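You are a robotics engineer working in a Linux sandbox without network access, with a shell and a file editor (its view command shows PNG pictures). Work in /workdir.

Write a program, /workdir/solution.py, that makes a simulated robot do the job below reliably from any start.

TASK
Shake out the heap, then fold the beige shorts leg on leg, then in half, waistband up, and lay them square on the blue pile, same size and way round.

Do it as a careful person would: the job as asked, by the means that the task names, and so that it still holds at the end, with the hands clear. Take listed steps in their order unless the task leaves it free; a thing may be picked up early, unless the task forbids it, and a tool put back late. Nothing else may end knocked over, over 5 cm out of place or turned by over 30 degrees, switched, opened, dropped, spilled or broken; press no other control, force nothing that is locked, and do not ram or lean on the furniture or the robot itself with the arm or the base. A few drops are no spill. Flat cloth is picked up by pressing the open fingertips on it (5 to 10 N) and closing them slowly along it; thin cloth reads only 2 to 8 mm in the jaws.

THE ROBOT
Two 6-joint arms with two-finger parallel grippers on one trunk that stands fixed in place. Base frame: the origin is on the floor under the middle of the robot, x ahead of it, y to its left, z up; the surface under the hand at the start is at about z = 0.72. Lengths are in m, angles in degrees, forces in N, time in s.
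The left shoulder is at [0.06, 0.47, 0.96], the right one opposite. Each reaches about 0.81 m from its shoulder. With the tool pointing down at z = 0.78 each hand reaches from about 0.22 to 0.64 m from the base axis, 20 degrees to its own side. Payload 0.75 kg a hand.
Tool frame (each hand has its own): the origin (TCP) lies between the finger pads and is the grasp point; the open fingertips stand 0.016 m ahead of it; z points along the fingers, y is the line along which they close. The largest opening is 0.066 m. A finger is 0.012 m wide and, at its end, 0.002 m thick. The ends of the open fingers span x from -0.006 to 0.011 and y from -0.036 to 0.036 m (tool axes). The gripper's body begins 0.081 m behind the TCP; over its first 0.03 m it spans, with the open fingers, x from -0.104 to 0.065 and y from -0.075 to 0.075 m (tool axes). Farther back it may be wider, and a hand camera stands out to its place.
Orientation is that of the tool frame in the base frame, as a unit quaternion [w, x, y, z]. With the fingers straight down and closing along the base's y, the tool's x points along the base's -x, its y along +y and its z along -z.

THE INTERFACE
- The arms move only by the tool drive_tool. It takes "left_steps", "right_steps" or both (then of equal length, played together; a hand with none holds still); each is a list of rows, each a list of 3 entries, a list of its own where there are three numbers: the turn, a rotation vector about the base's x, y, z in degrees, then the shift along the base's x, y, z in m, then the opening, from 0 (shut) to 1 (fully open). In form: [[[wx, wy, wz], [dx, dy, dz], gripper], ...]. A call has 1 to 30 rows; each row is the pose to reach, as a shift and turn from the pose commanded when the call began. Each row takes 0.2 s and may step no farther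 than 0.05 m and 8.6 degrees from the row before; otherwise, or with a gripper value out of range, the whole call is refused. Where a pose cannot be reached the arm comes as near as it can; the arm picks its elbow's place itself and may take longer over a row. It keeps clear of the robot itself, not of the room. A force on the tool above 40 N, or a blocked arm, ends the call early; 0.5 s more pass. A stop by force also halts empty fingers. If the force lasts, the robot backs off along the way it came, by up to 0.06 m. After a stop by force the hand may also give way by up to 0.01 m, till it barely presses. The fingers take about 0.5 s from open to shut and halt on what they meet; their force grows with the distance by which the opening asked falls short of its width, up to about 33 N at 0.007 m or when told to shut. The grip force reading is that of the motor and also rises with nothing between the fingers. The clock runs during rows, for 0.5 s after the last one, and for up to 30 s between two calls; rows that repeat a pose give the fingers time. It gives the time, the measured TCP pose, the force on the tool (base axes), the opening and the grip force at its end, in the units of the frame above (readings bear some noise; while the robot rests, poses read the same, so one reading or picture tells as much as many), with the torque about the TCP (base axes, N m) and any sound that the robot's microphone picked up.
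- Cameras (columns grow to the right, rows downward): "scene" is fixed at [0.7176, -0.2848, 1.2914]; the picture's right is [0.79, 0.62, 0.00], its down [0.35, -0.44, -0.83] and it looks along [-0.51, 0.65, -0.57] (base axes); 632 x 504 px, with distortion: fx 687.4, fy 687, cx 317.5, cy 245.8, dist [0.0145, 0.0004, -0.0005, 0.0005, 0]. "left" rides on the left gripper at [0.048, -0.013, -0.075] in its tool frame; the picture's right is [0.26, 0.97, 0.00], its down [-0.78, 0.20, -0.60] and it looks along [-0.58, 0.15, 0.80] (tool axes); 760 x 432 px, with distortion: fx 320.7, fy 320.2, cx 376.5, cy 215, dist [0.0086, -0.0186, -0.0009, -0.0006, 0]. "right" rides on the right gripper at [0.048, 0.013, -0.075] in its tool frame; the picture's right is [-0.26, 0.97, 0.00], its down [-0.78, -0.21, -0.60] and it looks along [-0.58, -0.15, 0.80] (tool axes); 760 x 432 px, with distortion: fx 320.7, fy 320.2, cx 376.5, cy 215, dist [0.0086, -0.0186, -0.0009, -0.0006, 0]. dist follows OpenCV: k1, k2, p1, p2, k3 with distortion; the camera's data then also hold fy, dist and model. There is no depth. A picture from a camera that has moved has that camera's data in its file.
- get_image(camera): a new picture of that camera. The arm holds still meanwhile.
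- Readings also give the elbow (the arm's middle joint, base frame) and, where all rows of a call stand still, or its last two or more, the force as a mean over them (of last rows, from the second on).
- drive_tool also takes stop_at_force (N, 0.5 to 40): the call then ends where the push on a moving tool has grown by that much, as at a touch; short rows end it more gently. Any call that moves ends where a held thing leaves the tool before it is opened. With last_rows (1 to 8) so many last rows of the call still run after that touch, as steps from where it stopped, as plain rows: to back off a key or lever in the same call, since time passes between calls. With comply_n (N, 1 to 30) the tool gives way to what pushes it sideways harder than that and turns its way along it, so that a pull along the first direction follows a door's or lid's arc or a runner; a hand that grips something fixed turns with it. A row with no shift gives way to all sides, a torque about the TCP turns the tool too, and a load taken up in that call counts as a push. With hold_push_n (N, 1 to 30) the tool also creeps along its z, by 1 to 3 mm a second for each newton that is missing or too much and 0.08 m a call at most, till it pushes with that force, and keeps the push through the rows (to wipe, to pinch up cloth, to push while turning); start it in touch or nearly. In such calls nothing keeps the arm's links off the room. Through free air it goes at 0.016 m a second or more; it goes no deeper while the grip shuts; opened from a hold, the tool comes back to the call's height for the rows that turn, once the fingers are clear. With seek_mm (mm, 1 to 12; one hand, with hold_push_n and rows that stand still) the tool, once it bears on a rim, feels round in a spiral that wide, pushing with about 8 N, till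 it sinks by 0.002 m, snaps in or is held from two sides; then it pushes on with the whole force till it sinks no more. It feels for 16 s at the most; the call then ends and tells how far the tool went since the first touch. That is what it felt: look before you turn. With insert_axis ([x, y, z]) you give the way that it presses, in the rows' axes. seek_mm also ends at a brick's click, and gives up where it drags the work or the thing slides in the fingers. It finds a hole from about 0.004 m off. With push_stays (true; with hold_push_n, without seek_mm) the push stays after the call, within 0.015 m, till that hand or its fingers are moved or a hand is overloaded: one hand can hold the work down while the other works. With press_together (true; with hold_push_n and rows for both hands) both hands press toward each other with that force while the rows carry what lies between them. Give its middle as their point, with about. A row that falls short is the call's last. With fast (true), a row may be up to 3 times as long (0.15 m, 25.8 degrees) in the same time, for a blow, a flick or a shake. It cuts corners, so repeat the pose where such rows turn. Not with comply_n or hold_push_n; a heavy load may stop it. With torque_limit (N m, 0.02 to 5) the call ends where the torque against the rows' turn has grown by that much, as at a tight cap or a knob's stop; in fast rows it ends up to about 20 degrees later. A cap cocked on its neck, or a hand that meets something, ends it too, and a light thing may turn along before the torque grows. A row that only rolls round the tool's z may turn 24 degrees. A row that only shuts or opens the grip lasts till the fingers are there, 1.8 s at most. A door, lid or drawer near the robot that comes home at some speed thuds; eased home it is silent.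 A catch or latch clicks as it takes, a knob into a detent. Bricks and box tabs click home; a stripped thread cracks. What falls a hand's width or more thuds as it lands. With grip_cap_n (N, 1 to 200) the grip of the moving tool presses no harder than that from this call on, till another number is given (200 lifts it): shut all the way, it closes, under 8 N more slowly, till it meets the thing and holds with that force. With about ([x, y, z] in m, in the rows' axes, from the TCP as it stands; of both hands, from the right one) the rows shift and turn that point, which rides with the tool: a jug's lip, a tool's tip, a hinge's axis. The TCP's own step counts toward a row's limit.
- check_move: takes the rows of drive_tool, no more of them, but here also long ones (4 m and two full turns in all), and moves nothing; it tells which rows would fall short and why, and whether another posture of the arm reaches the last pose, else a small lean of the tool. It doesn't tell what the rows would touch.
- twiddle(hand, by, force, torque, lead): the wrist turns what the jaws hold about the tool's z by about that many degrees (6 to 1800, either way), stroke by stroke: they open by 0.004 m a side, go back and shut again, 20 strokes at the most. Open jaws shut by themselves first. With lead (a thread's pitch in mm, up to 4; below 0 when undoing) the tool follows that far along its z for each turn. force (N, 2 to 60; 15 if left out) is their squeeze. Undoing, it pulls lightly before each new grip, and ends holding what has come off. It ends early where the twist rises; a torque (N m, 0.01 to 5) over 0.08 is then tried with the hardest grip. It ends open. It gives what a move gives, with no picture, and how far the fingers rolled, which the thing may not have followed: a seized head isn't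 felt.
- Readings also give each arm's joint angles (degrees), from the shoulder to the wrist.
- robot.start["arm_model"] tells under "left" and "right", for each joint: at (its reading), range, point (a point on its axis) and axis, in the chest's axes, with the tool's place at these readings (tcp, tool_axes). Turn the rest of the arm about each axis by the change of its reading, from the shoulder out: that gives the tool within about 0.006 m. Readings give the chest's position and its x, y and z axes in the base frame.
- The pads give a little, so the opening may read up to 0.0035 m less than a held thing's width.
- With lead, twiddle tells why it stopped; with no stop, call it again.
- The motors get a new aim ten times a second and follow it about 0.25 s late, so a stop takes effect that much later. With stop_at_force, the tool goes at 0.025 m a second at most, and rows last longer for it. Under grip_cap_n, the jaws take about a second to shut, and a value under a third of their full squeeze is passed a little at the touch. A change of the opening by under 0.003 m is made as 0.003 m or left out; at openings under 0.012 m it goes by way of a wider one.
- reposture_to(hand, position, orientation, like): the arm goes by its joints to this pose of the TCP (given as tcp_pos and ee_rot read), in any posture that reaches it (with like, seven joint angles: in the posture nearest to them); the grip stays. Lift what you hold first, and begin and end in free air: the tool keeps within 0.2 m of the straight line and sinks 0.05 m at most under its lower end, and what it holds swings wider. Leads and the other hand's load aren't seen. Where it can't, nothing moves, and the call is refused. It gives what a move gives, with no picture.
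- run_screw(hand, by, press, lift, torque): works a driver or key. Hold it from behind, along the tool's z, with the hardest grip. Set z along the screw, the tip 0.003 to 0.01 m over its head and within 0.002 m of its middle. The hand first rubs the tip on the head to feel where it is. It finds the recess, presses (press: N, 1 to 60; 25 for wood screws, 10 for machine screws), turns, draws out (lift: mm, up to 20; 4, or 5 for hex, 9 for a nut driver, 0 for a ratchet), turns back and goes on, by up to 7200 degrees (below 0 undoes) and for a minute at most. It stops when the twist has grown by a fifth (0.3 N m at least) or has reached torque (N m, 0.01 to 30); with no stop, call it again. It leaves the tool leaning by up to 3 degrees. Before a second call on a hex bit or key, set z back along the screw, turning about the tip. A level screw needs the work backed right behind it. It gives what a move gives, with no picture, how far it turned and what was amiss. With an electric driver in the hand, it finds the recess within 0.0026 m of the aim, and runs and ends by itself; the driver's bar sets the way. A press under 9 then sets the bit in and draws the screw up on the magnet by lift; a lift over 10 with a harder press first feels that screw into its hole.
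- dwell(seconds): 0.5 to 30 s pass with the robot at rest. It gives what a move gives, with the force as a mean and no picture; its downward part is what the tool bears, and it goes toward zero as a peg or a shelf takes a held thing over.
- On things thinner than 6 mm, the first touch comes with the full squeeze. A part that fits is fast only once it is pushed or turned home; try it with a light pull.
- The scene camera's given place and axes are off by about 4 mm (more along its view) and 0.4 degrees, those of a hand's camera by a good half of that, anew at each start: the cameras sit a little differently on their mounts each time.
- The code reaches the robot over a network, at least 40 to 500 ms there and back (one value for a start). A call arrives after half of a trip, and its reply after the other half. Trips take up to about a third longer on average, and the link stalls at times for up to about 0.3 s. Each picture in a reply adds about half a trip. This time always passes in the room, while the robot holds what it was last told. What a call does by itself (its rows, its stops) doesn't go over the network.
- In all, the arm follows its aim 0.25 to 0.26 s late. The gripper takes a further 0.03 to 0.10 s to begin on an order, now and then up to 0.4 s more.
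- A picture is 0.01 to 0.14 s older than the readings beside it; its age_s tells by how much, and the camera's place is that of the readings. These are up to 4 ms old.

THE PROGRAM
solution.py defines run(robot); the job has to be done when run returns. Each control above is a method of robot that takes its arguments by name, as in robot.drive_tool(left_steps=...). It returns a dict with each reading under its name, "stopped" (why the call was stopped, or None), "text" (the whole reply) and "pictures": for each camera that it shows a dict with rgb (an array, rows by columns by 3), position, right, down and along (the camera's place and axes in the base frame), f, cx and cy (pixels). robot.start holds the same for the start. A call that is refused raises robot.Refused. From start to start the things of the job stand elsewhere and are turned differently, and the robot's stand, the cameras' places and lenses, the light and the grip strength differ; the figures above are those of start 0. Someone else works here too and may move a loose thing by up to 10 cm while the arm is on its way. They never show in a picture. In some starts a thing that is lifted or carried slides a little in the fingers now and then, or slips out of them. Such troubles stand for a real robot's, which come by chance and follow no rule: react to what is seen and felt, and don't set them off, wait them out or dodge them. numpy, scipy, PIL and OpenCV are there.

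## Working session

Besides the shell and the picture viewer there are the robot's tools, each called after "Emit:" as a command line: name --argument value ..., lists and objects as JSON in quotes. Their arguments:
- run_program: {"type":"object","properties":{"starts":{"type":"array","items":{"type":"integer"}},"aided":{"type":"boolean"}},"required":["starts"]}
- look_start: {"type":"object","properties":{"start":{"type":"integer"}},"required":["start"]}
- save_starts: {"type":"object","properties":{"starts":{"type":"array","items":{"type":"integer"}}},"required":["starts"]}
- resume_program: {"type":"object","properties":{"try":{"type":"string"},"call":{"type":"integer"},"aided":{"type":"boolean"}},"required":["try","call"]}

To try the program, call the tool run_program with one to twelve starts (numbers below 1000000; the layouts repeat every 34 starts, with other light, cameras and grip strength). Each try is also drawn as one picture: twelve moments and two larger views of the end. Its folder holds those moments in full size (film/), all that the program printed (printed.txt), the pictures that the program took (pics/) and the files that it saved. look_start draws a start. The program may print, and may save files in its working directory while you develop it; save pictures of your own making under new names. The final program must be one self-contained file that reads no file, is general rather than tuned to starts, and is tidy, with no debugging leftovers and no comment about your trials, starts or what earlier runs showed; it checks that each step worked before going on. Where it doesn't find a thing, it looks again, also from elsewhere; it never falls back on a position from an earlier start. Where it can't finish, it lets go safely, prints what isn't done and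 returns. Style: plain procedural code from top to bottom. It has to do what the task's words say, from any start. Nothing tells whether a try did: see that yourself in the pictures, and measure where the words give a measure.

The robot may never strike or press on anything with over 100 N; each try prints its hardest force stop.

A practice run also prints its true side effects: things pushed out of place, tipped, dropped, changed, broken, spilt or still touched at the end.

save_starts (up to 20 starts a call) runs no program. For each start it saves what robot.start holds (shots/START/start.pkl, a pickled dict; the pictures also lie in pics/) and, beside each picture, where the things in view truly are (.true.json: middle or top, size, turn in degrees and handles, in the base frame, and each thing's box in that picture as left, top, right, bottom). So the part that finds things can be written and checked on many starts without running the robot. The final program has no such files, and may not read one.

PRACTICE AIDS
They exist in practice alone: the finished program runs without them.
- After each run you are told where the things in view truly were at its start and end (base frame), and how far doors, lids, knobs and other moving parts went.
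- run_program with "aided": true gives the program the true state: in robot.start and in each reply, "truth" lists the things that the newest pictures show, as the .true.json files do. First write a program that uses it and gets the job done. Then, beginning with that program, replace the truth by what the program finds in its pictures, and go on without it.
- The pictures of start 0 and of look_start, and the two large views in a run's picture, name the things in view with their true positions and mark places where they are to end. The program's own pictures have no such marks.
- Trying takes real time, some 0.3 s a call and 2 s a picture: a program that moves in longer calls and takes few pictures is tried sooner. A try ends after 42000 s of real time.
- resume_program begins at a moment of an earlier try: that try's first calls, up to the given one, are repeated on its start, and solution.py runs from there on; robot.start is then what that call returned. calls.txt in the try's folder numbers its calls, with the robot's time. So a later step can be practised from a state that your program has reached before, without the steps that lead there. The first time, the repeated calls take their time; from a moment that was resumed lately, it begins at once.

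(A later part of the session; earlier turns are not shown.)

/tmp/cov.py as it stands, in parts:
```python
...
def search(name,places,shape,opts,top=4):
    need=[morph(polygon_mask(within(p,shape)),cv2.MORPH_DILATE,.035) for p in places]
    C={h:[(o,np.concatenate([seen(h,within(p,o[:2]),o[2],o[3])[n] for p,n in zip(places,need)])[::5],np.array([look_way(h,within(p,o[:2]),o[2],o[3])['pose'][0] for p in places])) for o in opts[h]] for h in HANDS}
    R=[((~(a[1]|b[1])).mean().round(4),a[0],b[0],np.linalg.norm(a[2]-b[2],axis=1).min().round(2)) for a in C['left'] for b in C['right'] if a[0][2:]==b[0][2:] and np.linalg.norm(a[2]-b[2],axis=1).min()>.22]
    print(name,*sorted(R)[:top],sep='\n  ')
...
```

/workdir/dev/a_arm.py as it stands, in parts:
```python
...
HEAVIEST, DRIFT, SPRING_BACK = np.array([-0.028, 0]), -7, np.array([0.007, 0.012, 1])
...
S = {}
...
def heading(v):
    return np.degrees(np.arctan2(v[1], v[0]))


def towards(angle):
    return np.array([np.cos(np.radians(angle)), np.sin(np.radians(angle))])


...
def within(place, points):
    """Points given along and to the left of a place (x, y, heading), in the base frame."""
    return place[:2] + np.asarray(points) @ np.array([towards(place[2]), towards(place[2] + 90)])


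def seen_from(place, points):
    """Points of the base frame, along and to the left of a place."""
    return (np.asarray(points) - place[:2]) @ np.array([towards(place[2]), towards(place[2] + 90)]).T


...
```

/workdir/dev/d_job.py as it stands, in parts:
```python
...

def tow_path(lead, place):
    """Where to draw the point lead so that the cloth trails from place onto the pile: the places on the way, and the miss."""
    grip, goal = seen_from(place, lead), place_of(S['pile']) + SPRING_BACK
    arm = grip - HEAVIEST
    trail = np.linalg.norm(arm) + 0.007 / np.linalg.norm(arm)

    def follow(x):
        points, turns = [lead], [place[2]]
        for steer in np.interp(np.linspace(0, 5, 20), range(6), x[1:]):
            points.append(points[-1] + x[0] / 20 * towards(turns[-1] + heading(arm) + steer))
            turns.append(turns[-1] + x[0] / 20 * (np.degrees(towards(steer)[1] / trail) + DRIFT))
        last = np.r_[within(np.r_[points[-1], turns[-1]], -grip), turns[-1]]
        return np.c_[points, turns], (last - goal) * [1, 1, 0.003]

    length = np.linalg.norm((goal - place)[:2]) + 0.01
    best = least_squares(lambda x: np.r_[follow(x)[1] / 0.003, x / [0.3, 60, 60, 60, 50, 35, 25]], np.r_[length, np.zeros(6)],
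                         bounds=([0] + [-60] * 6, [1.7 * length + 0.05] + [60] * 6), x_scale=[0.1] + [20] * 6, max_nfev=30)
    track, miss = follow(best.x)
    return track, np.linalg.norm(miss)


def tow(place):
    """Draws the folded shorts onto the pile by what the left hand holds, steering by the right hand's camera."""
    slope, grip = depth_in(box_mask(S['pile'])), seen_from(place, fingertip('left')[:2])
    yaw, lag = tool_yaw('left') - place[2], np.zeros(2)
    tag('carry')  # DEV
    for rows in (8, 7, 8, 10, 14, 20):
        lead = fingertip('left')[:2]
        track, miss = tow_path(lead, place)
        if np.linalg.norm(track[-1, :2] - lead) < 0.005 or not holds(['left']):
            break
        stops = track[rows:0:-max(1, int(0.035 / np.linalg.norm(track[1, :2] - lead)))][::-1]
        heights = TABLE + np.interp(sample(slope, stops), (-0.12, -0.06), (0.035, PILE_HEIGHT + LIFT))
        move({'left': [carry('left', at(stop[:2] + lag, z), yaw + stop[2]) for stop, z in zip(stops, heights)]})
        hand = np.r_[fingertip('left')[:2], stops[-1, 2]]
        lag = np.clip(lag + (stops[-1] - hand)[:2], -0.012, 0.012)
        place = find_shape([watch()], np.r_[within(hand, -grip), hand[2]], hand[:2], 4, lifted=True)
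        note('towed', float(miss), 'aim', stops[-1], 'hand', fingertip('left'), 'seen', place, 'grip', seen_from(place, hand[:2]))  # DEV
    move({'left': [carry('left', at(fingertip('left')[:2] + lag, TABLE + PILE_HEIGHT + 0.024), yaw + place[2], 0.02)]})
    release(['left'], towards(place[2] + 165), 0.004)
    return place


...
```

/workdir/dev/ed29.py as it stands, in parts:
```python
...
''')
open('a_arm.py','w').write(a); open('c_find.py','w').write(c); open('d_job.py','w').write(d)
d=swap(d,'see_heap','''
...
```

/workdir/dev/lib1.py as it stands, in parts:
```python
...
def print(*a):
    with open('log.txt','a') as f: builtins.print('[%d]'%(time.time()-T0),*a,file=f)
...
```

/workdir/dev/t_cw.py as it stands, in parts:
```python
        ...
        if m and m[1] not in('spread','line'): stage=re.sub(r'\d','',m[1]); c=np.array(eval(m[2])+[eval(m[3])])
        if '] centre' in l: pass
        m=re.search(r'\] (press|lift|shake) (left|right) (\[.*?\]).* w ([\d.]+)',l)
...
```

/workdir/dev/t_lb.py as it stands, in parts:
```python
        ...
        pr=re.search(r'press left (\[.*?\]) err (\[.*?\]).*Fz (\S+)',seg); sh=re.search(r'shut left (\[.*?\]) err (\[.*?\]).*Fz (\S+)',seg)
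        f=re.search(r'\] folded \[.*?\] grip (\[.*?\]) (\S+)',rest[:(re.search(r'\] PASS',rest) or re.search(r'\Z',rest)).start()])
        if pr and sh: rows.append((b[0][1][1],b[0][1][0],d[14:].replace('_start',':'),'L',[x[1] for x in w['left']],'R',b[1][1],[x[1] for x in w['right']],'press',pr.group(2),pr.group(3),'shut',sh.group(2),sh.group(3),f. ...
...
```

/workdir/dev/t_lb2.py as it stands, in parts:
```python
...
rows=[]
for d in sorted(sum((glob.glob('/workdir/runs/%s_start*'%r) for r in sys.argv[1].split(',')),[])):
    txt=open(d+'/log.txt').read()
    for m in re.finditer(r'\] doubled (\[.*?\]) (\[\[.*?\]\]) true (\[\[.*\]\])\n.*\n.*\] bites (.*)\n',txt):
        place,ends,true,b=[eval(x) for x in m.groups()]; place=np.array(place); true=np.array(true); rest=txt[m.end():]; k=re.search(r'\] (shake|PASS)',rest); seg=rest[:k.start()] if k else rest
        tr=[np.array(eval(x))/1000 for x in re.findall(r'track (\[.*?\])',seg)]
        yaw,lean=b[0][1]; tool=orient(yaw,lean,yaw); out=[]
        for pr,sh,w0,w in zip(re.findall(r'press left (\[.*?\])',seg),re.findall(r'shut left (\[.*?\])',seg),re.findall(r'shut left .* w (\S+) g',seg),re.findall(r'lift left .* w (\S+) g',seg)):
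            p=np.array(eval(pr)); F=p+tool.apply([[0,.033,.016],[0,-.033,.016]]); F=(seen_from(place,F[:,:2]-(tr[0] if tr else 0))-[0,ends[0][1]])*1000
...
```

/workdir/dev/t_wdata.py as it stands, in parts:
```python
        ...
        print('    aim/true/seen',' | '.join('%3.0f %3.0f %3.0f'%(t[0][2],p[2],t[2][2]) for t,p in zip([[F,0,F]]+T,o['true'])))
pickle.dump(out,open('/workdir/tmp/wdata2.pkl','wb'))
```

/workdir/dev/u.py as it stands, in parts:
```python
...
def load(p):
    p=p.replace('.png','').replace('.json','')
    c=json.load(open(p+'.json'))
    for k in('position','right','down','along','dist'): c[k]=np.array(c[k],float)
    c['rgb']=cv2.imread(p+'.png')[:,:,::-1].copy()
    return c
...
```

View /workdir/tmp/a.png

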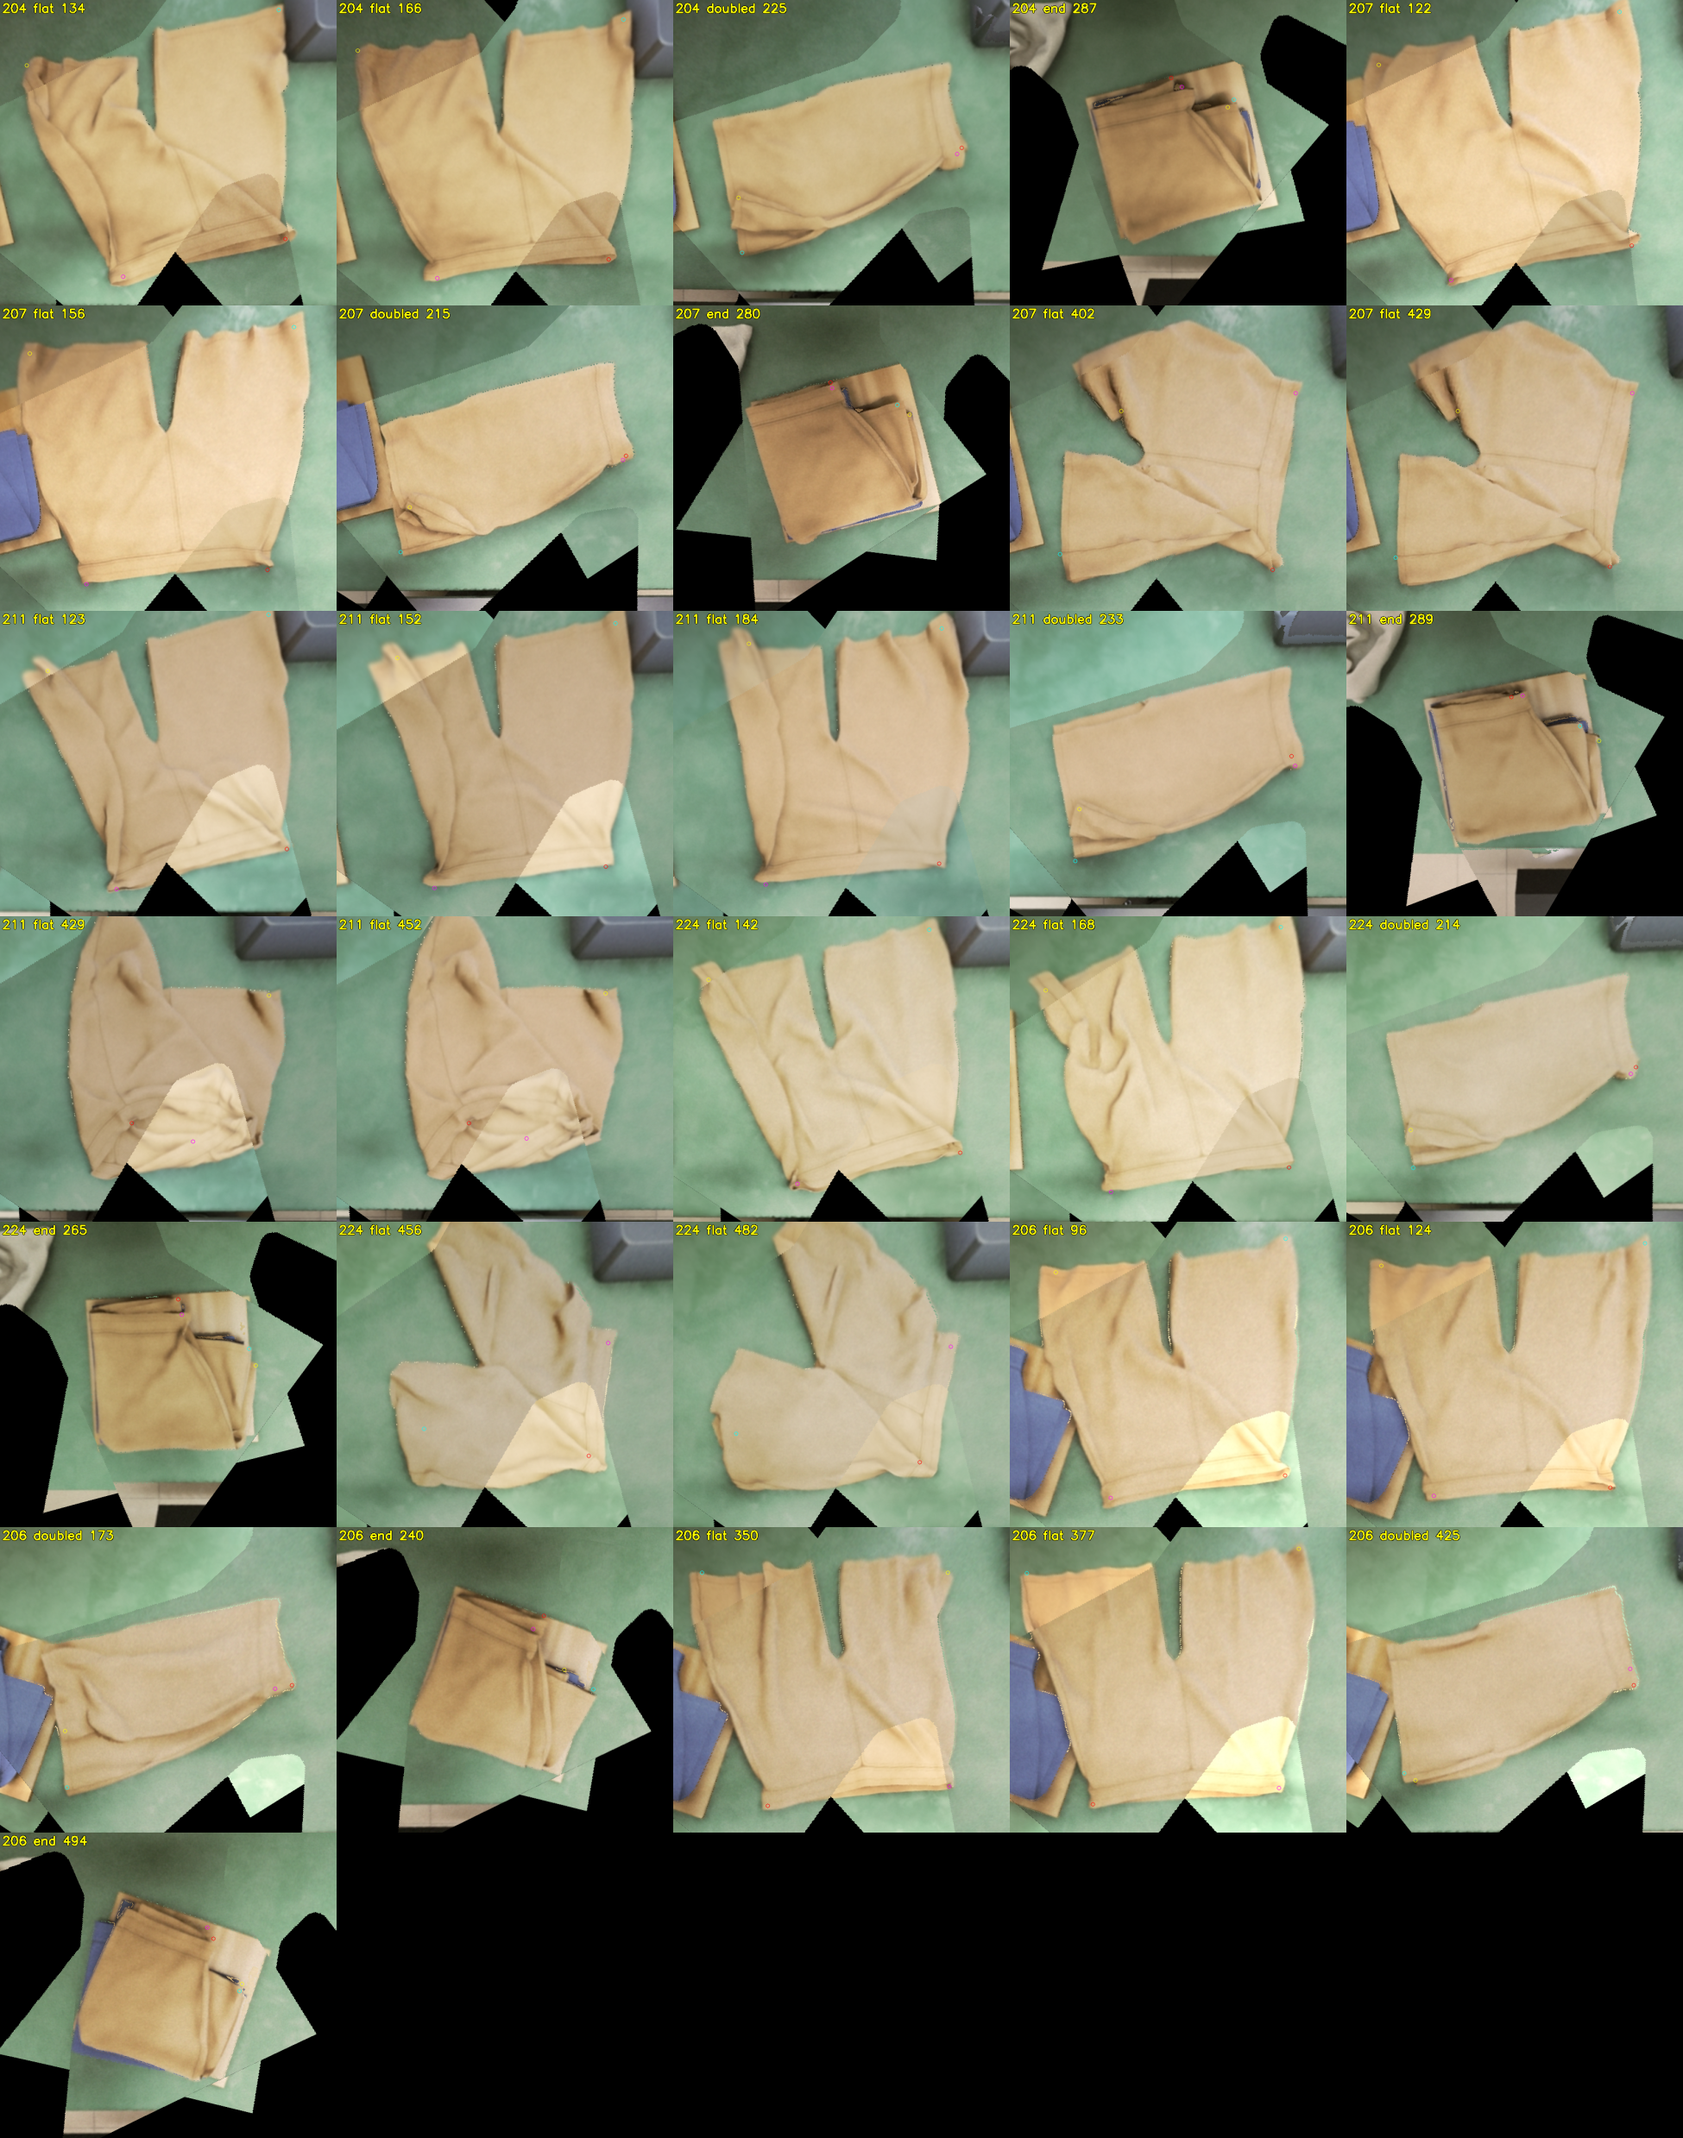

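```bash
cd /workdir/dev; cat > t_ins.py <<'EOF'
from t_base import *
import re
rows=[]
for d in sorted(sum((glob.glob('/workdir/runs/%s_start*'%r) for r in sys.argv[1].split(',')),[])):
    txt=open(d+'/log.txt').read(); s=int(d.split('start')[1])
    for m in re.finditer(r'\] doubled (\[.*?\]) (\[\[.*?\]\]) true (\[\[.*\]\])\n.*misfit (\S+)',txt):
        true=np.array(eval(m.group(3))); pre=txt[:m.start()]; k=pre.rindex('] centre'); seg=pre[k:]
        I=re.findall(r'inseams (\[.*?\]) (\S+) (\[.*?\]) (\[.*?\]) (\S+) hem (\[.*?\])',seg); fl=re.findall(r'flat \[.*\] (\S+) (\S+)',pre)[-1]
        rest=txt[m.end():]; e=re.search(r'\] PASS',rest); rest=rest[:e.start()] if e else rest
        t=re.search(r'TRUTH end (\[\[.*?\]\]) neck',rest); C=np.array(eval(t.group(1)))[:,:2] if t else np.zeros((4,2))
        f=re.search(r'\] folded \[.*?\] grip (\[.*?\]) (\S+)',rest)
        rows.append((eval(I[-1][5])[1],d[14:].replace('_start',':'),'lay',s%34,fl,'n',len(I),'gap',I[-1][4],'wL',re.findall(r'lift left .* w (\S+) g',seg),'misfit',m.group(4),'dW',((true[2]-true[3])*1000).round().astype(int),'dO',((true[0]-true[1])*1000).round().astype(int),'f',f and f.group(2),'end dW,dO',round(np.linalg.norm(C[2]-C[3])*1000),round(np.linalg.norm(C[0]-C[1])*1000)))
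for r in sorted(rows,key=lambda r:r[0]): print(*r)
EOF
python3 t_ins.py 027,028,029 | tr -d "'"
```

```text
-0.074 029:5 lay 5 (top, 0.773) n 2 gap 0.0 wL [6.5] misfit 0.028 dW [ 16 -62] dO [ 60 138] f 0.048 end dW,dO 0 0
-0.071 028:209 lay 5 (top, 0.777) n 2 gap 0.0 wL [8.5] misfit 0.034 dW [ 20 -20] dO [ 25 127] f None end dW,dO 0 0
-0.054 029:17 lay 17 (top, 0.775) n 1 gap 0.0 wL [5.7] misfit 0.014 dW [-15 -18] dO [  7 -19] f 0.017 end dW,dO 36 37
-0.039 027:181 lay 11 (top, 0.749) n 1 gap 0.0 wL [5.8] misfit 0.014 dW [ 10 -20] dO [-3 23] f 0.024 end dW,dO 23 65
-0.038 028:226 lay 22 (top, 0.751) n 2 gap 0.0 wL [7.2] misfit 0.016 dW [  3 -18] dO [-8  6] f 0.018 end dW,dO 25 42
-0.034 027:202 lay 32 (top, 0.747) n 1 gap 0.0 wL [6.9] misfit 0.011 dW [ 32 -59] dO [ 11 105] f 0.038 end dW,dO 0 0
-0.034 028:221 lay 17 (top, 0.773) n 1 gap 0.0 wL [6.4] misfit 0.012 dW [-14 -29] dO [ 3 -3] f 0.013 end dW,dO 36 19
-0.032 028:207 lay 3 (top, 0.753) n 2 gap 0.0 wL [4.0] misfit 0.014 dW [-7 -6] dO [-39 -81] f 0.017 end dW,dO 11 31
-0.029 027:185 lay 15 (top, 0.753) n 1 gap 0.0 wL [3.9] misfit 0.105 dW [ 1 12] dO [  7 -35] f None end dW,dO 0 0
-0.024 027:189 lay 19 (top, 0.753) n 1 gap 0.0 wL [5.7] misfit 0.019 dW [19  6] dO [-31  47] f 0.028 end dW,dO 20 82
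-0.019 028:217 lay 13 (top, 0.752) n 1 gap 0.0 wL [4.8] misfit 0.01 dW [ -3 -19] dO [  3 -10] f 0.016 end dW,dO 11 32
-0.018 028:205 lay 1 (top, 0.753) n 1 gap 0.0 wL [5.0] misfit 0.01 dW [  2 -20] dO [ -4 -21] f 0.028 end dW,dO 16 33
-0.018 029:5 lay 5 (top, 0.776) n 1 gap 0.0 wL [8.8] misfit 0.017 dW [11 51] dO [-23  53] f 0.03 end dW,dO 43 30
-0.017 029:12 lay 12 (top, 0.763) n 1 gap 0.0 wL [5.7] misfit 0.014 dW [  5 -16] dO [-12  16] f 0.019 end dW,dO 15 48
-0.016 029:8 lay 8 (top, 0.743) n 1 gap 0.0 wL [5.3] misfit 0.013 dW [-5 -1] dO [-9 18] f 0.034 end dW,dO 18 78
-0.015 028:206 lay 2 (top, 0.779) n 1 gap 0.0 wL [4.2] misfit 0.015 dW [ 1 33] dO [-17  19] f 0.024 end dW,dO 25 15
-0.013 027:195 lay 25 (top, 0.755) n 1 gap 0.0 wL [4.7] misfit 0.011 dW [  3 -11] dO [-13  -4] f 0.02 end dW,dO 15 31
-0.012 027:188 lay 18 (top, 0.751) n 1 gap 0.0 wL [4.8] misfit 0.017 dW [-10  -5] dO [ 8 -5] f 0.017 end dW,dO 23 36
-0.012 027:193 lay 23 (top, 0.758) n 1 gap 0.0 wL [3.9] misfit 0.014 dW [-9 11] dO [  6 -26] f 0.021 end dW,dO 28 25
-0.011 028:221 lay 17 (top, 0.772) n 1 gap 0.0 wL [7.6] misfit 0.019 dW [ 8 20] dO [-9  4] f 0.016 end dW,dO 31 32
-0.011 029:2 lay 2 (top, 0.778) n 1 gap 0.0 wL [6.7] misfit 0.014 dW [-16 -24] dO [ 26 -57] f 0.016 end dW,dO 45 45
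-0.009 027:198 lay 28 (top, 0.753) n 1 gap 0.0 wL [4.0] misfit 0.015 dW [-5 -1] dO [ 15 -21] f 0.02 end dW,dO 21 31
-0.008 027:194 lay 24 (top, 0.753) n 1 gap 0.0 wL [3.9] misfit 0.012 dW [-15 -25] dO [ 24 -21] f None end dW,dO 0 0
-0.008 028:204 lay 0 (top, 0.756) n 1 gap 0.0 wL [4.2] misfit 0.014 dW [-12  -9] dO [ -26 -105] f 0.018 end dW,dO 28 19
-0.006 029:6 lay 6 (top, 0.763) n 1 gap 0.0 wL [4.8] misfit 0.02 dW [-18  -5] dO [-10 -95] f 0.028 end dW,dO 35 29
0.003 028:233 lay 29 (top, 0.752) n 1 gap 0.0 wL [4.0] misfit 0.022 dW [ -1 -40] dO [0 6] f 0.021 end dW,dO 32 35
0.007 028:224 lay 20 (top, 0.756) n 1 gap 0.0 wL [4.0] misfit 0.018 dW [-12 -11] dO [-11 -74] f 0.023 end dW,dO 31 35
0.01 028:211 lay 7 (top, 0.754) n 1 gap 0.0 wL [3.9] misfit 0.011 dW [  2 -20] dO [-31 -98] f 0.023 end dW,dO 22 47
0.012 027:200 lay 30 (top, 0.75) n 1 gap 0.0 wL [4.0] misfit 0.011 dW [  2 -16] dO [-8 -7] f 0.014 end dW,dO 12 34
0.016 028:206 lay 2 (top, 0.777) n 1 gap 0.0 wL [8.8] misfit 0.016 dW [-34  -1] dO [ -17 -110] f 0.02 end dW,dO 33 69
```

```bash
cd /workdir/dev; cat > t_tfit.py <<'EOF'
from t_base import *
import re
src=open('d_job.py').read(); exec(src[src.index('def tow_path'):src.index('def tow(')])
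O=pickle.load(open('/workdir/tmp/wdata2.pkl','rb')); steps=[]
for n,o in enumerate(O):
    S['pile']=o['pile']; SPRING_BACK=np.array([0.011,0.009,1.5]) if o['s']>100 else np.array([.007,.012,1])
    place=o['F']; lead=within(place,o['G'])
    for i,(rows,(aim,hand,seen)) in enumerate(zip((8,7,8,10,14,20),o['T'])):
        track,_=tow_path(lead,place); path=track[:rows+1,:2]; path=path+np.linspace(0,1,len(path))[:,None]*(np.array(hand[:2])-path[-1])
        steps.append((n,i,path,o['true'][i],o['true'][i+1],place,np.array(seen))); place=np.array(seen); lead=np.array(hand[:2])
def pred(x,st,seen=False):
    n,i,path,a,b,pa,pb=st
    if seen: a=pa
    grip=seen_from(a,path[0]); arm=grip-x[:2]; L=np.linalg.norm(arm); trail=L+x[2]/L; t=a[2]+x[5]*(i==0)
    for p,q in zip(path,path[1:]):
        s=towards(heading(q-p)-t-heading(arm))[1]; t+=np.linalg.norm(q-p)*(np.degrees(s*(1+x[4]*(s<0))/trail)+x[3])
    return t-b[2]
x0=np.array([-.028,0,.007,-7,0,0])
def rep(x,name):
    E=np.array([pred(x,s) for s in steps]); I=np.array([s[1] for s in steps]); print(name,x.round(4).tolist(),'rms',E.std().round(2),[(E[I==i].mean().round(1),E[I==i].std().round(1)) for i in range(6)])
rep(x0,'now')
for free in ([5],[4],[4,5],[0,2,5],[0,2,4,5],[0,1,2,3,4,5]):
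    def f(z): x=x0.copy(); x[free]=z; return x
    r=least_squares(lambda z:[pred(f(z),s) for s in steps],x0[free],x_scale=np.array([.01,.01,.003,5,.1,3])[free],loss='soft_l1',f_scale=3); rep(f(r.x),str(free))
print([ (O[s[0]]['s'],round(pred(x0,s))) for s in steps if s[1]==0])
EOF
python3 t_tfit.py
```

```text
now [-0.028, 0.0, 0.007, -7.0, 0.0, 0.0] rms 3.25 [(3.4, 5.4), (-0.4, 3.3), (1.0, 2.5), (3.1, 1.7), (3.7, 0.9), (1.8, 0.7)]
[5] [-0.028, 0.0, 0.007, -7.0, 0.0, -10.1713] rms 3.26 [(-0.6, 5.1), (-0.4, 3.3), (1.0, 2.5), (3.1, 1.7), (3.7, 0.9), (1.8, 0.7)]
[4] [-0.028, 0.0, 0.007, -7.0, 0.2327, 0.0] rms 3.3 [(-0.1, 5.5), (-0.5, 3.3), (1.0, 2.5), (3.1, 1.7), (3.6, 1.0), (1.8, 0.7)]
[4, 5] [-0.028, 0.0, 0.007, -7.0, -0.1634, -15.4449] rms 3.23 [(-0.6, 5.0), (-0.4, 3.3), (1.0, 2.5), (3.1, 1.7), (3.7, 0.9), (1.8, 0.7)]
[0, 2, 5] [-0.0188, 0.0, 0.0077, -7.0, 0.0, -6.6259] rms 3.41 [(-0.7, 5.3), (-2.6, 3.4), (-0.8, 2.6), (1.7, 1.7), (2.7, 0.9), (1.2, 0.6)]
[0, 2, 4, 5] [-0.0182, 0.0, 0.0075, -7.0, -0.0559, -8.2014] rms 3.4 [(-0.7, 5.3), (-2.6, 3.4), (-0.7, 2.6), (1.8, 1.7), (2.8, 0.9), (1.2, 0.6)]
[0, 1, 2, 3, 4, 5] [0.0379, -0.0919, -0.0077, -9.6944, -0.0599, -15.812] rms 2.71 [(-0.2, 3.8), (-1.2, 3.0), (-0.7, 2.7), (1.3, 1.9), (2.2, 1.0), (1.1, 0.6)]
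[(204, 0), (205, 5), (206, 4), (206, 3), (207, -4), (211, -2), (217, 1), (221, 16), (221, 5), (224, 5), (226, 5), (233, 4), (12, 6), (17, 6), (2, 10), (5, -1), (6, -9), (8, 7)]
```

```bash
cd /workdir; ls; ls dev | head -100; wc -l dev/a_arm.py dev/b_see.py dev/c_find.py dev/d_job.py dev/devlib.py dev/e25.py; cat dev/build.sh
```

```text
__pycache__
dev
mont.py
pics
runs
shots
solution.py
start0
tmp
a_arm.py
a_arm_018.py
a_arm_019.py
a_arm_020.py
a_arm_021.py
a_arm_022.py
a_arm_023.py
a_arm_025.py
a_arm_026.py
a_arm_027.py
a_arm_028.py
a_arm_old.py
b_see.py
b_see_025.py
b_see_026.py
b_see_027.py
b_see_028.py
brief.py
build.sh
c_find.py
c_find_019.py
c_find_020.py
c_find_021.py
c_find_022.py
c_find_023.py
c_find_025.py
c_find_026.py
c_find_027.py
c_find_028.py
cal.py
chain.py
d_job.py
d_job_012.py
d_job_014.py
d_job_017.py
d_job_018.py
d_job_019.py
d_job_020.py
d_job_021.py
d_job_022.py
d_job_023.py
d_job_024.py
d_job_025.py
d_job_026.py
d_job_027.py
d_job_028.py
devlib.py
e1.py
e10.py
e11.py
e12.py
e13.py
e14.py
e15.py
e16.py
e17.py
e18.py
e19.py
e2.py
e20.py
e21.py
e22.py
e23.py
e24.py
e25.py
e3.py
e4.py
e5.py
e6.py
e7.py
e8.py
e9.py
ed27.py
ed28.py
ed29.py
edit.py
fitk.py
ids.py
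lay.py
lg.sh
lib0.py
lib1.py
lib2.py
mock.py
mock_v.py
show.py
t_arm.py
t_b.py
t_b2.py
t_b3.py
t_base.py
t_bask.py
t_bl.py
t_blue.py
t_cal.py
t_col.py
t_col2.py
t_col3.py
t_col4.py
t_corner.py
  258 dev/a_arm.py
  276 dev/b_see.py
  194 dev/c_find.py
  810 dev/d_job.py
   40 dev/devlib.py
   80 dev/e25.py
 1658 total
#!/bin/bash
cd /workdir; cat dev/a_arm.py dev/b_see.py dev/c_find.py dev/d_job.py dev/devlib.py dev/$1.py > solution.py; python3 -m py_compile solution.py
```

```bash
cd /workdir; cat dev/a_arm.py
```

```text
import re

import cv2
import numpy as np
from scipy.optimize import least_squares
from scipy.spatial.transform import Rotation as Rot

HANDS = ('left', 'right')
SIDE = {'left': 1, 'right': -1}
OTHER = {'left': 'right', 'right': 'left'}
SHOULDER = {h: np.array([0.06, 0.47 * SIDE[h], 0.96]) for h in HANDS}
UPPER_ARM, FOREARM, HAND, ELBOW_OFFSET = 0.3059, 0.30, 0.20, 11.3
TIP_DEPTH, GRIP_DEPTH, HALF_OPENING = 0.016, 0.012, 0.033
GRIPPER = [(x, side * y, z) for side in (1, -1) for x, y, z in
           ((0, 0.01, 0.015), (0, 0.04, -0.03), (0, 0.08, -0.07), (-0.105, 0.04, -0.07), (0.075, 0.04, -0.07))]
DOWN = Rot.from_quat([0, 1, 0, 0])
TABLE = 0.72
BOARD_THICKNESS, PILE_HEIGHT, BASKET_HEIGHT = 0.008, 0.04, 0.09
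UP, BACK = np.array([0.0, 0.0, 1.0]), np.array([-0.9, 0.0])
CELL, MAP_ORIGIN, MAP_SHAPE = 0.002, np.array([0.08, -0.7]), (880, 480)
GREEN, TAN, BLUE, GREY_BLUE, HIDDEN = 1, 2, 3, 4, 5
OPEN_FINGERS = (((0, 135), (280, 113), (280, 150), (135, 432), (0, 432)),
                ((473, 195), (488, 167), (700, 275), (760, 290), (760, 432), (524, 432)))
SHUT_FINGERS = (((700, 432), (696, 305), (540, 246), (481, 212), (380, 146), (253, 190), (177, 172), (115, 250), (105, 432)),)
SURVEY_POSES = ((0.35, 0.4, 1.12, 15, -80), (0.32, 0.22, 1.15, 5, 0), (0.35, 0.42, 1.12, 15, 80),
                (0.42, 0.48, 1.15, 30, 165), (0.42, 0.15, 1.13, 38, 165))
SWING, STAND, NEAREST, FARTHEST = 40, 0.155, 0.255, 0.695
PUSH, SQUEEZE, WALL_GRIP = 9, 14, 20
BITE, SWEEP, MARGIN, HEM = 0.04, 0.025, 0.019, 0.035
ONE_CORNER, WHOLE_BAND, BOTH_HEMS, BOTH_LEGS, BULKY = 0.0042, 0.0036, 0.003, 0.0046, 0.01
INSET, SKID, SLACK, WIDEST_GAP = 0.018, 0.005, 0.02, 0.036
WAIST_SPAN, LIFT = 0.365, 0.045
RISE, LEG, SLANT, ROLL = 0.278, 0.2, 0.017, 0.008
HEAVIEST, DRIFT, SPRING_BACK = np.array([-0.028, 0]), -7, np.array([0.007, 0.012, 1])
DOUBLED = np.array([(-0.275, 0.004), (-0.1, -0.003), (0.08, 0), (0.197, 0.012), (0.215, 0.275), (0.08, 0.277), (0, 0.268),
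                    (-0.12, 0.242), (-0.26, 0.196)])
HANDIEST = np.array([0.575, 0.105, 103])
PULLS = ((0.19, 0.132), (0.17, 0.165), (0.16, 0.2), (0.16, 0.24))
LEG_TRACK = ((-0.355, 0.34, 0.06), (-0.35, 0.29, 0.025), (-0.235, 0.195, 0.075), (-0.14, 0.085, 0.075), (-0.07, 0.05, 0.04),
             (0, 0.028, 0.04))
HALF_TRACK = ((0.335, 0.325, 0.06), (0.325, 0.275, 0.025), (0.275, 0.215, 0.045), (0.18, 0.116, 0.05), (0.14, 0.075, 0.06),
              (0.07, 0.05, 0.04), (0, 0.028, 0.04))
HELD_CORNER_TRACK = ((0.12, 0, 0.61), (0.33, 0, 0.43), (0.3, 0, 0.23), (0.14, 0, 0.07), (0.03, 0, 0.02))
LOWEST_CORNER_TRACK = ((0.26, 0.15, 0.66), (0.19, 0.07, 0.57), (0, -0.13, 0.21), (-0.02, -0.15, 0.08))
WRISTS = ((-80, -30), (100, -30))
NEAT, UNTIDY, CRUMPLED, PATIENCE = 0.025, 0.034, 0.06, 900

S = {}


# ---------------------------------------------------------------- geometry

def wrap(angle):
    return (angle + 180) % 360 - 180


def heading(v):
    return np.degrees(np.arctan2(v[1], v[0]))


def towards(angle):
    return np.array([np.cos(np.radians(angle)), np.sin(np.radians(angle))])


def unit(v):
    return np.asarray(v, float) / (np.linalg.norm(v, axis=-1, keepdims=True) + 1e-12)


def at(xy, z):
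    return np.array([xy[0], xy[1], z], float)


def within(place, points):
    """Points given along and to the left of a place (x, y, heading), in the base frame."""
    return place[:2] + np.asarray(points) @ np.array([towards(place[2]), towards(place[2] + 90)])


def seen_from(place, points):
    """Points of the base frame, along and to the left of a place."""
    return (np.asarray(points) - place[:2]) @ np.array([towards(place[2]), towards(place[2] + 90)]).T


def turn_z(angle):
    return Rot.from_euler('z', angle, degrees=True)


def orient(yaw, lean=0, lean_to=0):
    """Tool pointing down, its -x along yaw, then tipped so that it points towards lean_to."""
    return Rot.from_rotvec(np.radians(lean) * at(towards(lean_to - 90), 0)) * turn_z(yaw) * DOWN


def azimuth(h, p):
    return heading(np.asarray(p)[:2] - SHOULDER[h][:2])


def distance(h, p):
    return np.linalg.norm(np.asarray(p)[:2] - SHOULDER[h][:2])


def radial(h, p, lean=0, twist=0):
    """Tool leaning outward in the plane of the arm."""
    return orient(azimuth(h, p) + twist, lean, azimuth(h, p))


def forward(h, q):
    """Tool position and rotation matrix from pan, lift, elbow, roll, pitch and twist."""
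    upper, fore, wrist = Rot.from_euler('ZYZ', [[q[0], q[1] + ELBOW_OFFSET, 0], [q[0], q[1] + q[2], 0], q[3:]],
                                        degrees=True).as_matrix()
    tool = fore @ wrist
    return SHOULDER[h] + upper[:, 2] * UPPER_ARM + fore[:, 2] * FOREARM + tool[:, 2] * HAND, tool


def inverse(h, p, tool):
    """The joint angles of a pose, and the wrist's place as seen from the shoulder."""
    wrist = np.asarray(p) - HAND * tool.apply(UP) - SHOULDER[h]
    d = np.clip(np.linalg.norm(wrist), 0.1, 0.6)
    bend = 180 - np.degrees(np.arccos((UPPER_ARM ** 2 + FOREARM ** 2 - d * d) / (2 * UPPER_ARM * FOREARM)))
    lift = np.degrees(np.arctan2(np.hypot(*wrist[:2]), wrist[2])
                      - np.arccos((UPPER_ARM ** 2 + d * d - FOREARM ** 2) / (2 * UPPER_ARM * d)))
    fore = Rot.from_euler('ZY', [heading(wrist), lift + bend], degrees=True)
    roll, pitch, twist = (fore.inv() * tool).as_euler('ZYZ', degrees=True)
    if abs(roll) > 100:
        roll, pitch, twist = wrap(roll + 180), -pitch, wrap(twist + 180)
    return np.array([heading(wrist), lift - ELBOW_OFFSET, bend + ELBOW_OFFSET, roll, pitch, twist]), wrist


def reachable(h, p, tool, spare=0.0):
    """Whether the arm takes this pose with some room left in every joint."""
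    q, wrist = inverse(h, p, tool)
    _, lift, _, roll, pitch, twist = q - S['fit'][h][6:]
    out = np.hypot(*wrist[:2]) + spare
    return (0.13 < np.hypot(out, wrist[2]) < 0.592 and out > 0.08 and lift < 68
            and abs(roll) < 85 and 12 < pitch < 120 and abs(twist) < 168)


def reach_pose(h, tip, yaw, least_lean=0, swing=0):
    """Pose with the fingertips at tip and the least lean; tip gives way, upward or inward, if no lean reaches it."""
    tip = np.array(tip, float)
    twist = np.clip(yaw - azimuth(h, tip), -160, 160)
    if tip[0] < NEAREST and tip[2] < 0.85 and least_lean == 0:
        tool = orient(azimuth(h, tip) + twist, min(45, (NEAREST - tip[0]) / 0.0013), 180)
        return tip - GRIP_DEPTH * tool.apply(UP), tool
    for _ in range(70):
        most_lean = max(least_lean, int(np.interp(tip[2], (0.755, 0.85), (48, 90))))
        for lean in [*range(least_lean, most_lean + 1, 3), *range(least_lean - 3, -1, -3)]:
            tool = orient(azimuth(h, tip) + twist, lean, azimuth(h, tip) + swing)
            p = tip - GRIP_DEPTH * tool.apply(UP)
            if reachable(h, p, tool, 0.012):
                return p, tool
        outward = towards(azimuth(h, tip)) * np.sign(distance(h, tip) - 0.4)
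        tip += 0.008 * (UP if tip[2] < 0.8 and distance(h, tip) > 0.4 else at(-outward, 0))
    return p, tool


def with_errors(h, p, tool, sign):
    """A pose as read turned into the true one (sign 1), or the other way round (sign -1)."""
    q = inverse(h, p, tool)[0]
    before, after = forward(h, q), forward(h, q + sign * S['fit'][h][6:])
    return [p + after[0] - before[0], Rot.from_matrix(after[1] @ before[1].T) * tool]


# ---------------------------------------------------------------- moving

def reading(h):
    w, x, y, z = S['reply'][h + '_ee_rot']
    return [np.array(S['reply'][h + '_tcp_pos']), Rot.from_quat([x, y, z, w])]


def measured(h):
    return with_errors(h, *reading(h), 1)


def fingertip(h):
    p, tool = measured(h)
    return p + GRIP_DEPTH * tool.apply(UP)


def between(h, a, b, s, by_joints):
    """Pose part way from a to b, either by the joints or straight with the tool turning along with the arm."""
    grip = a[2] + (b[2] - a[2]) * s
    if by_joints:
        ends = [inverse(h, *e[:2])[0] for e in (a, b)]
        p, axes = forward(h, ends[0] + (ends[1] - ends[0]) * s)
        return [p, Rot.from_matrix(axes), grip]
    ends = [(turn_z(-azimuth(h, e[0])) * e[1] * DOWN.inv()).as_euler('YXZ') for e in (a, b)]
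    p = a[0] + (b[0] - a[0]) * s
    return [p, turn_z(azimuth(h, p)) * Rot.from_euler('YXZ', ends[0] + (ends[1] - ends[0]) * s) * DOWN, grip]


def row_sizes(paths):
    return np.array([(np.linalg.norm(a[0] - b[0]), np.degrees((a[1] * b[1].inv()).magnitude()))
                     for rows in paths for a, b in zip(rows, rows[1:])])


def way(p=None, tool=None, grip=None, step=0.048, rows=1, by_joints=False):
    """A waypoint; what is left out stays as it is. step is the longest row, rows their least number."""
    return {'pose': [None if p is None else np.array(p, float), tool, grip], 'step': step, 'rows': rows,
            'by_joints': by_joints}


def plan(ways):
    """The poses to send for these waypoints, row by row, and the row at which each waypoint is reached."""
    path, arrivals = {h: [S['sent'][h][:2] + S[h][2:]] for h in ways}, []
    for points in zip(*ways.values()):
        goal, least = {}, 1
        for h, w in zip(ways, points):
            w['pose'] = pose = [old if new is None else new for old, new in zip(S[h], w['pose'])]
            least = max(least, w['rows'], int(np.ceil(np.linalg.norm(pose[0] - S[h][0]) / w['step'] - 1e-6)))
            S[h], goal[h] = list(pose), with_errors(h, *pose[:2], -1) + pose[2:]
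        for count in range(least, least + 60):
            shares = np.arange(count + 1) / count
            if not arrivals and any(w['by_joints'] for w in points):
                shares = np.r_[0, np.linspace(0.35 / count, 1, count + 1)]
            part = {h: [between(h, path[h][-1], goal[h], s, w['by_joints'] or count > least + 20) for s in shares]
                    for h, w in zip(ways, points)}
            if (row_sizes(part.values()) < [0.14, 24]).all():
                break
        for h in ways:
            path[h] += part[h][1:]
        arrivals.append(len(path[h]) - 1)
    return path, arrivals


def has_arrived(h, pose):
    p, tool = reading(h)
    return np.linalg.norm(p - pose[0]) < 0.022 and (tool * pose[1].inv()).magnitude() < np.radians(8)


def move(ways, hold=0, tries=3, **options):
    """Drives each hand through its waypoints, all in step; after a stop it goes on more slowly. False if it fell short."""
    path, arrivals = plan(ways)
    path = {h: rows + rows[-1:] * hold for h, rows in path.items()}
    fast = {'fast': True} if (row_sizes(path.values()) > [0.0498, 8.5]).any() else {}
    for first in range(0, arrivals[-1] + hold, 30):
        steps = {h + '_steps': [[np.degrees((r[1] * rows[first][1].inv()).as_rotvec()).round(4).tolist(),
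                                 (r[0] - rows[first][0]).round(6).tolist(), float(np.clip(r[2], 0, 1))]
                                for r in rows[first + 1:first + 31]] for h, rows in path.items()}
        try:
            reply = S['reply'] = S['robot'].drive_tool(**steps, **fast, **options)
        except S['robot'].Refused:
            import traceback; note('REFUSED', traceback.format_exc()[-200:])  # DEV
            for h, rows in path.items():
                S[h], S['sent'][h] = measured(h) + rows[first][2:], rows[first]
            return False
        short = ' '.join(str(reply[key]) for key in reply if 'reach' in key)
        if reply['stopped'] or short and not all(has_arrived(h, rows[:first + 31][-1]) for h, rows in path.items()):
            note('STOPPED', reply['stopped'], short, arrivals)  # DEV
            row = first + int((re.findall(r'row (\d+)', reply['stopped'] or short) + [1])[0])
            for h in ways:
                S[h], S['sent'][h] = measured(h) + path[h][row][2:], reading(h)
            done = int(np.searchsorted(arrivals[:-1], row)) + bool(short)
            if tries == 1 or done == len(arrivals):
                return False
            rest = {h: [dict(w, step=min(w['step'], 0.04)) for w in points[done:]] for h, points in ways.items()}
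            return move(rest, hold, tries - 1, **options)
    S['sent'].update({h: rows[-1] for h, rows in path.items()})
    return True
```

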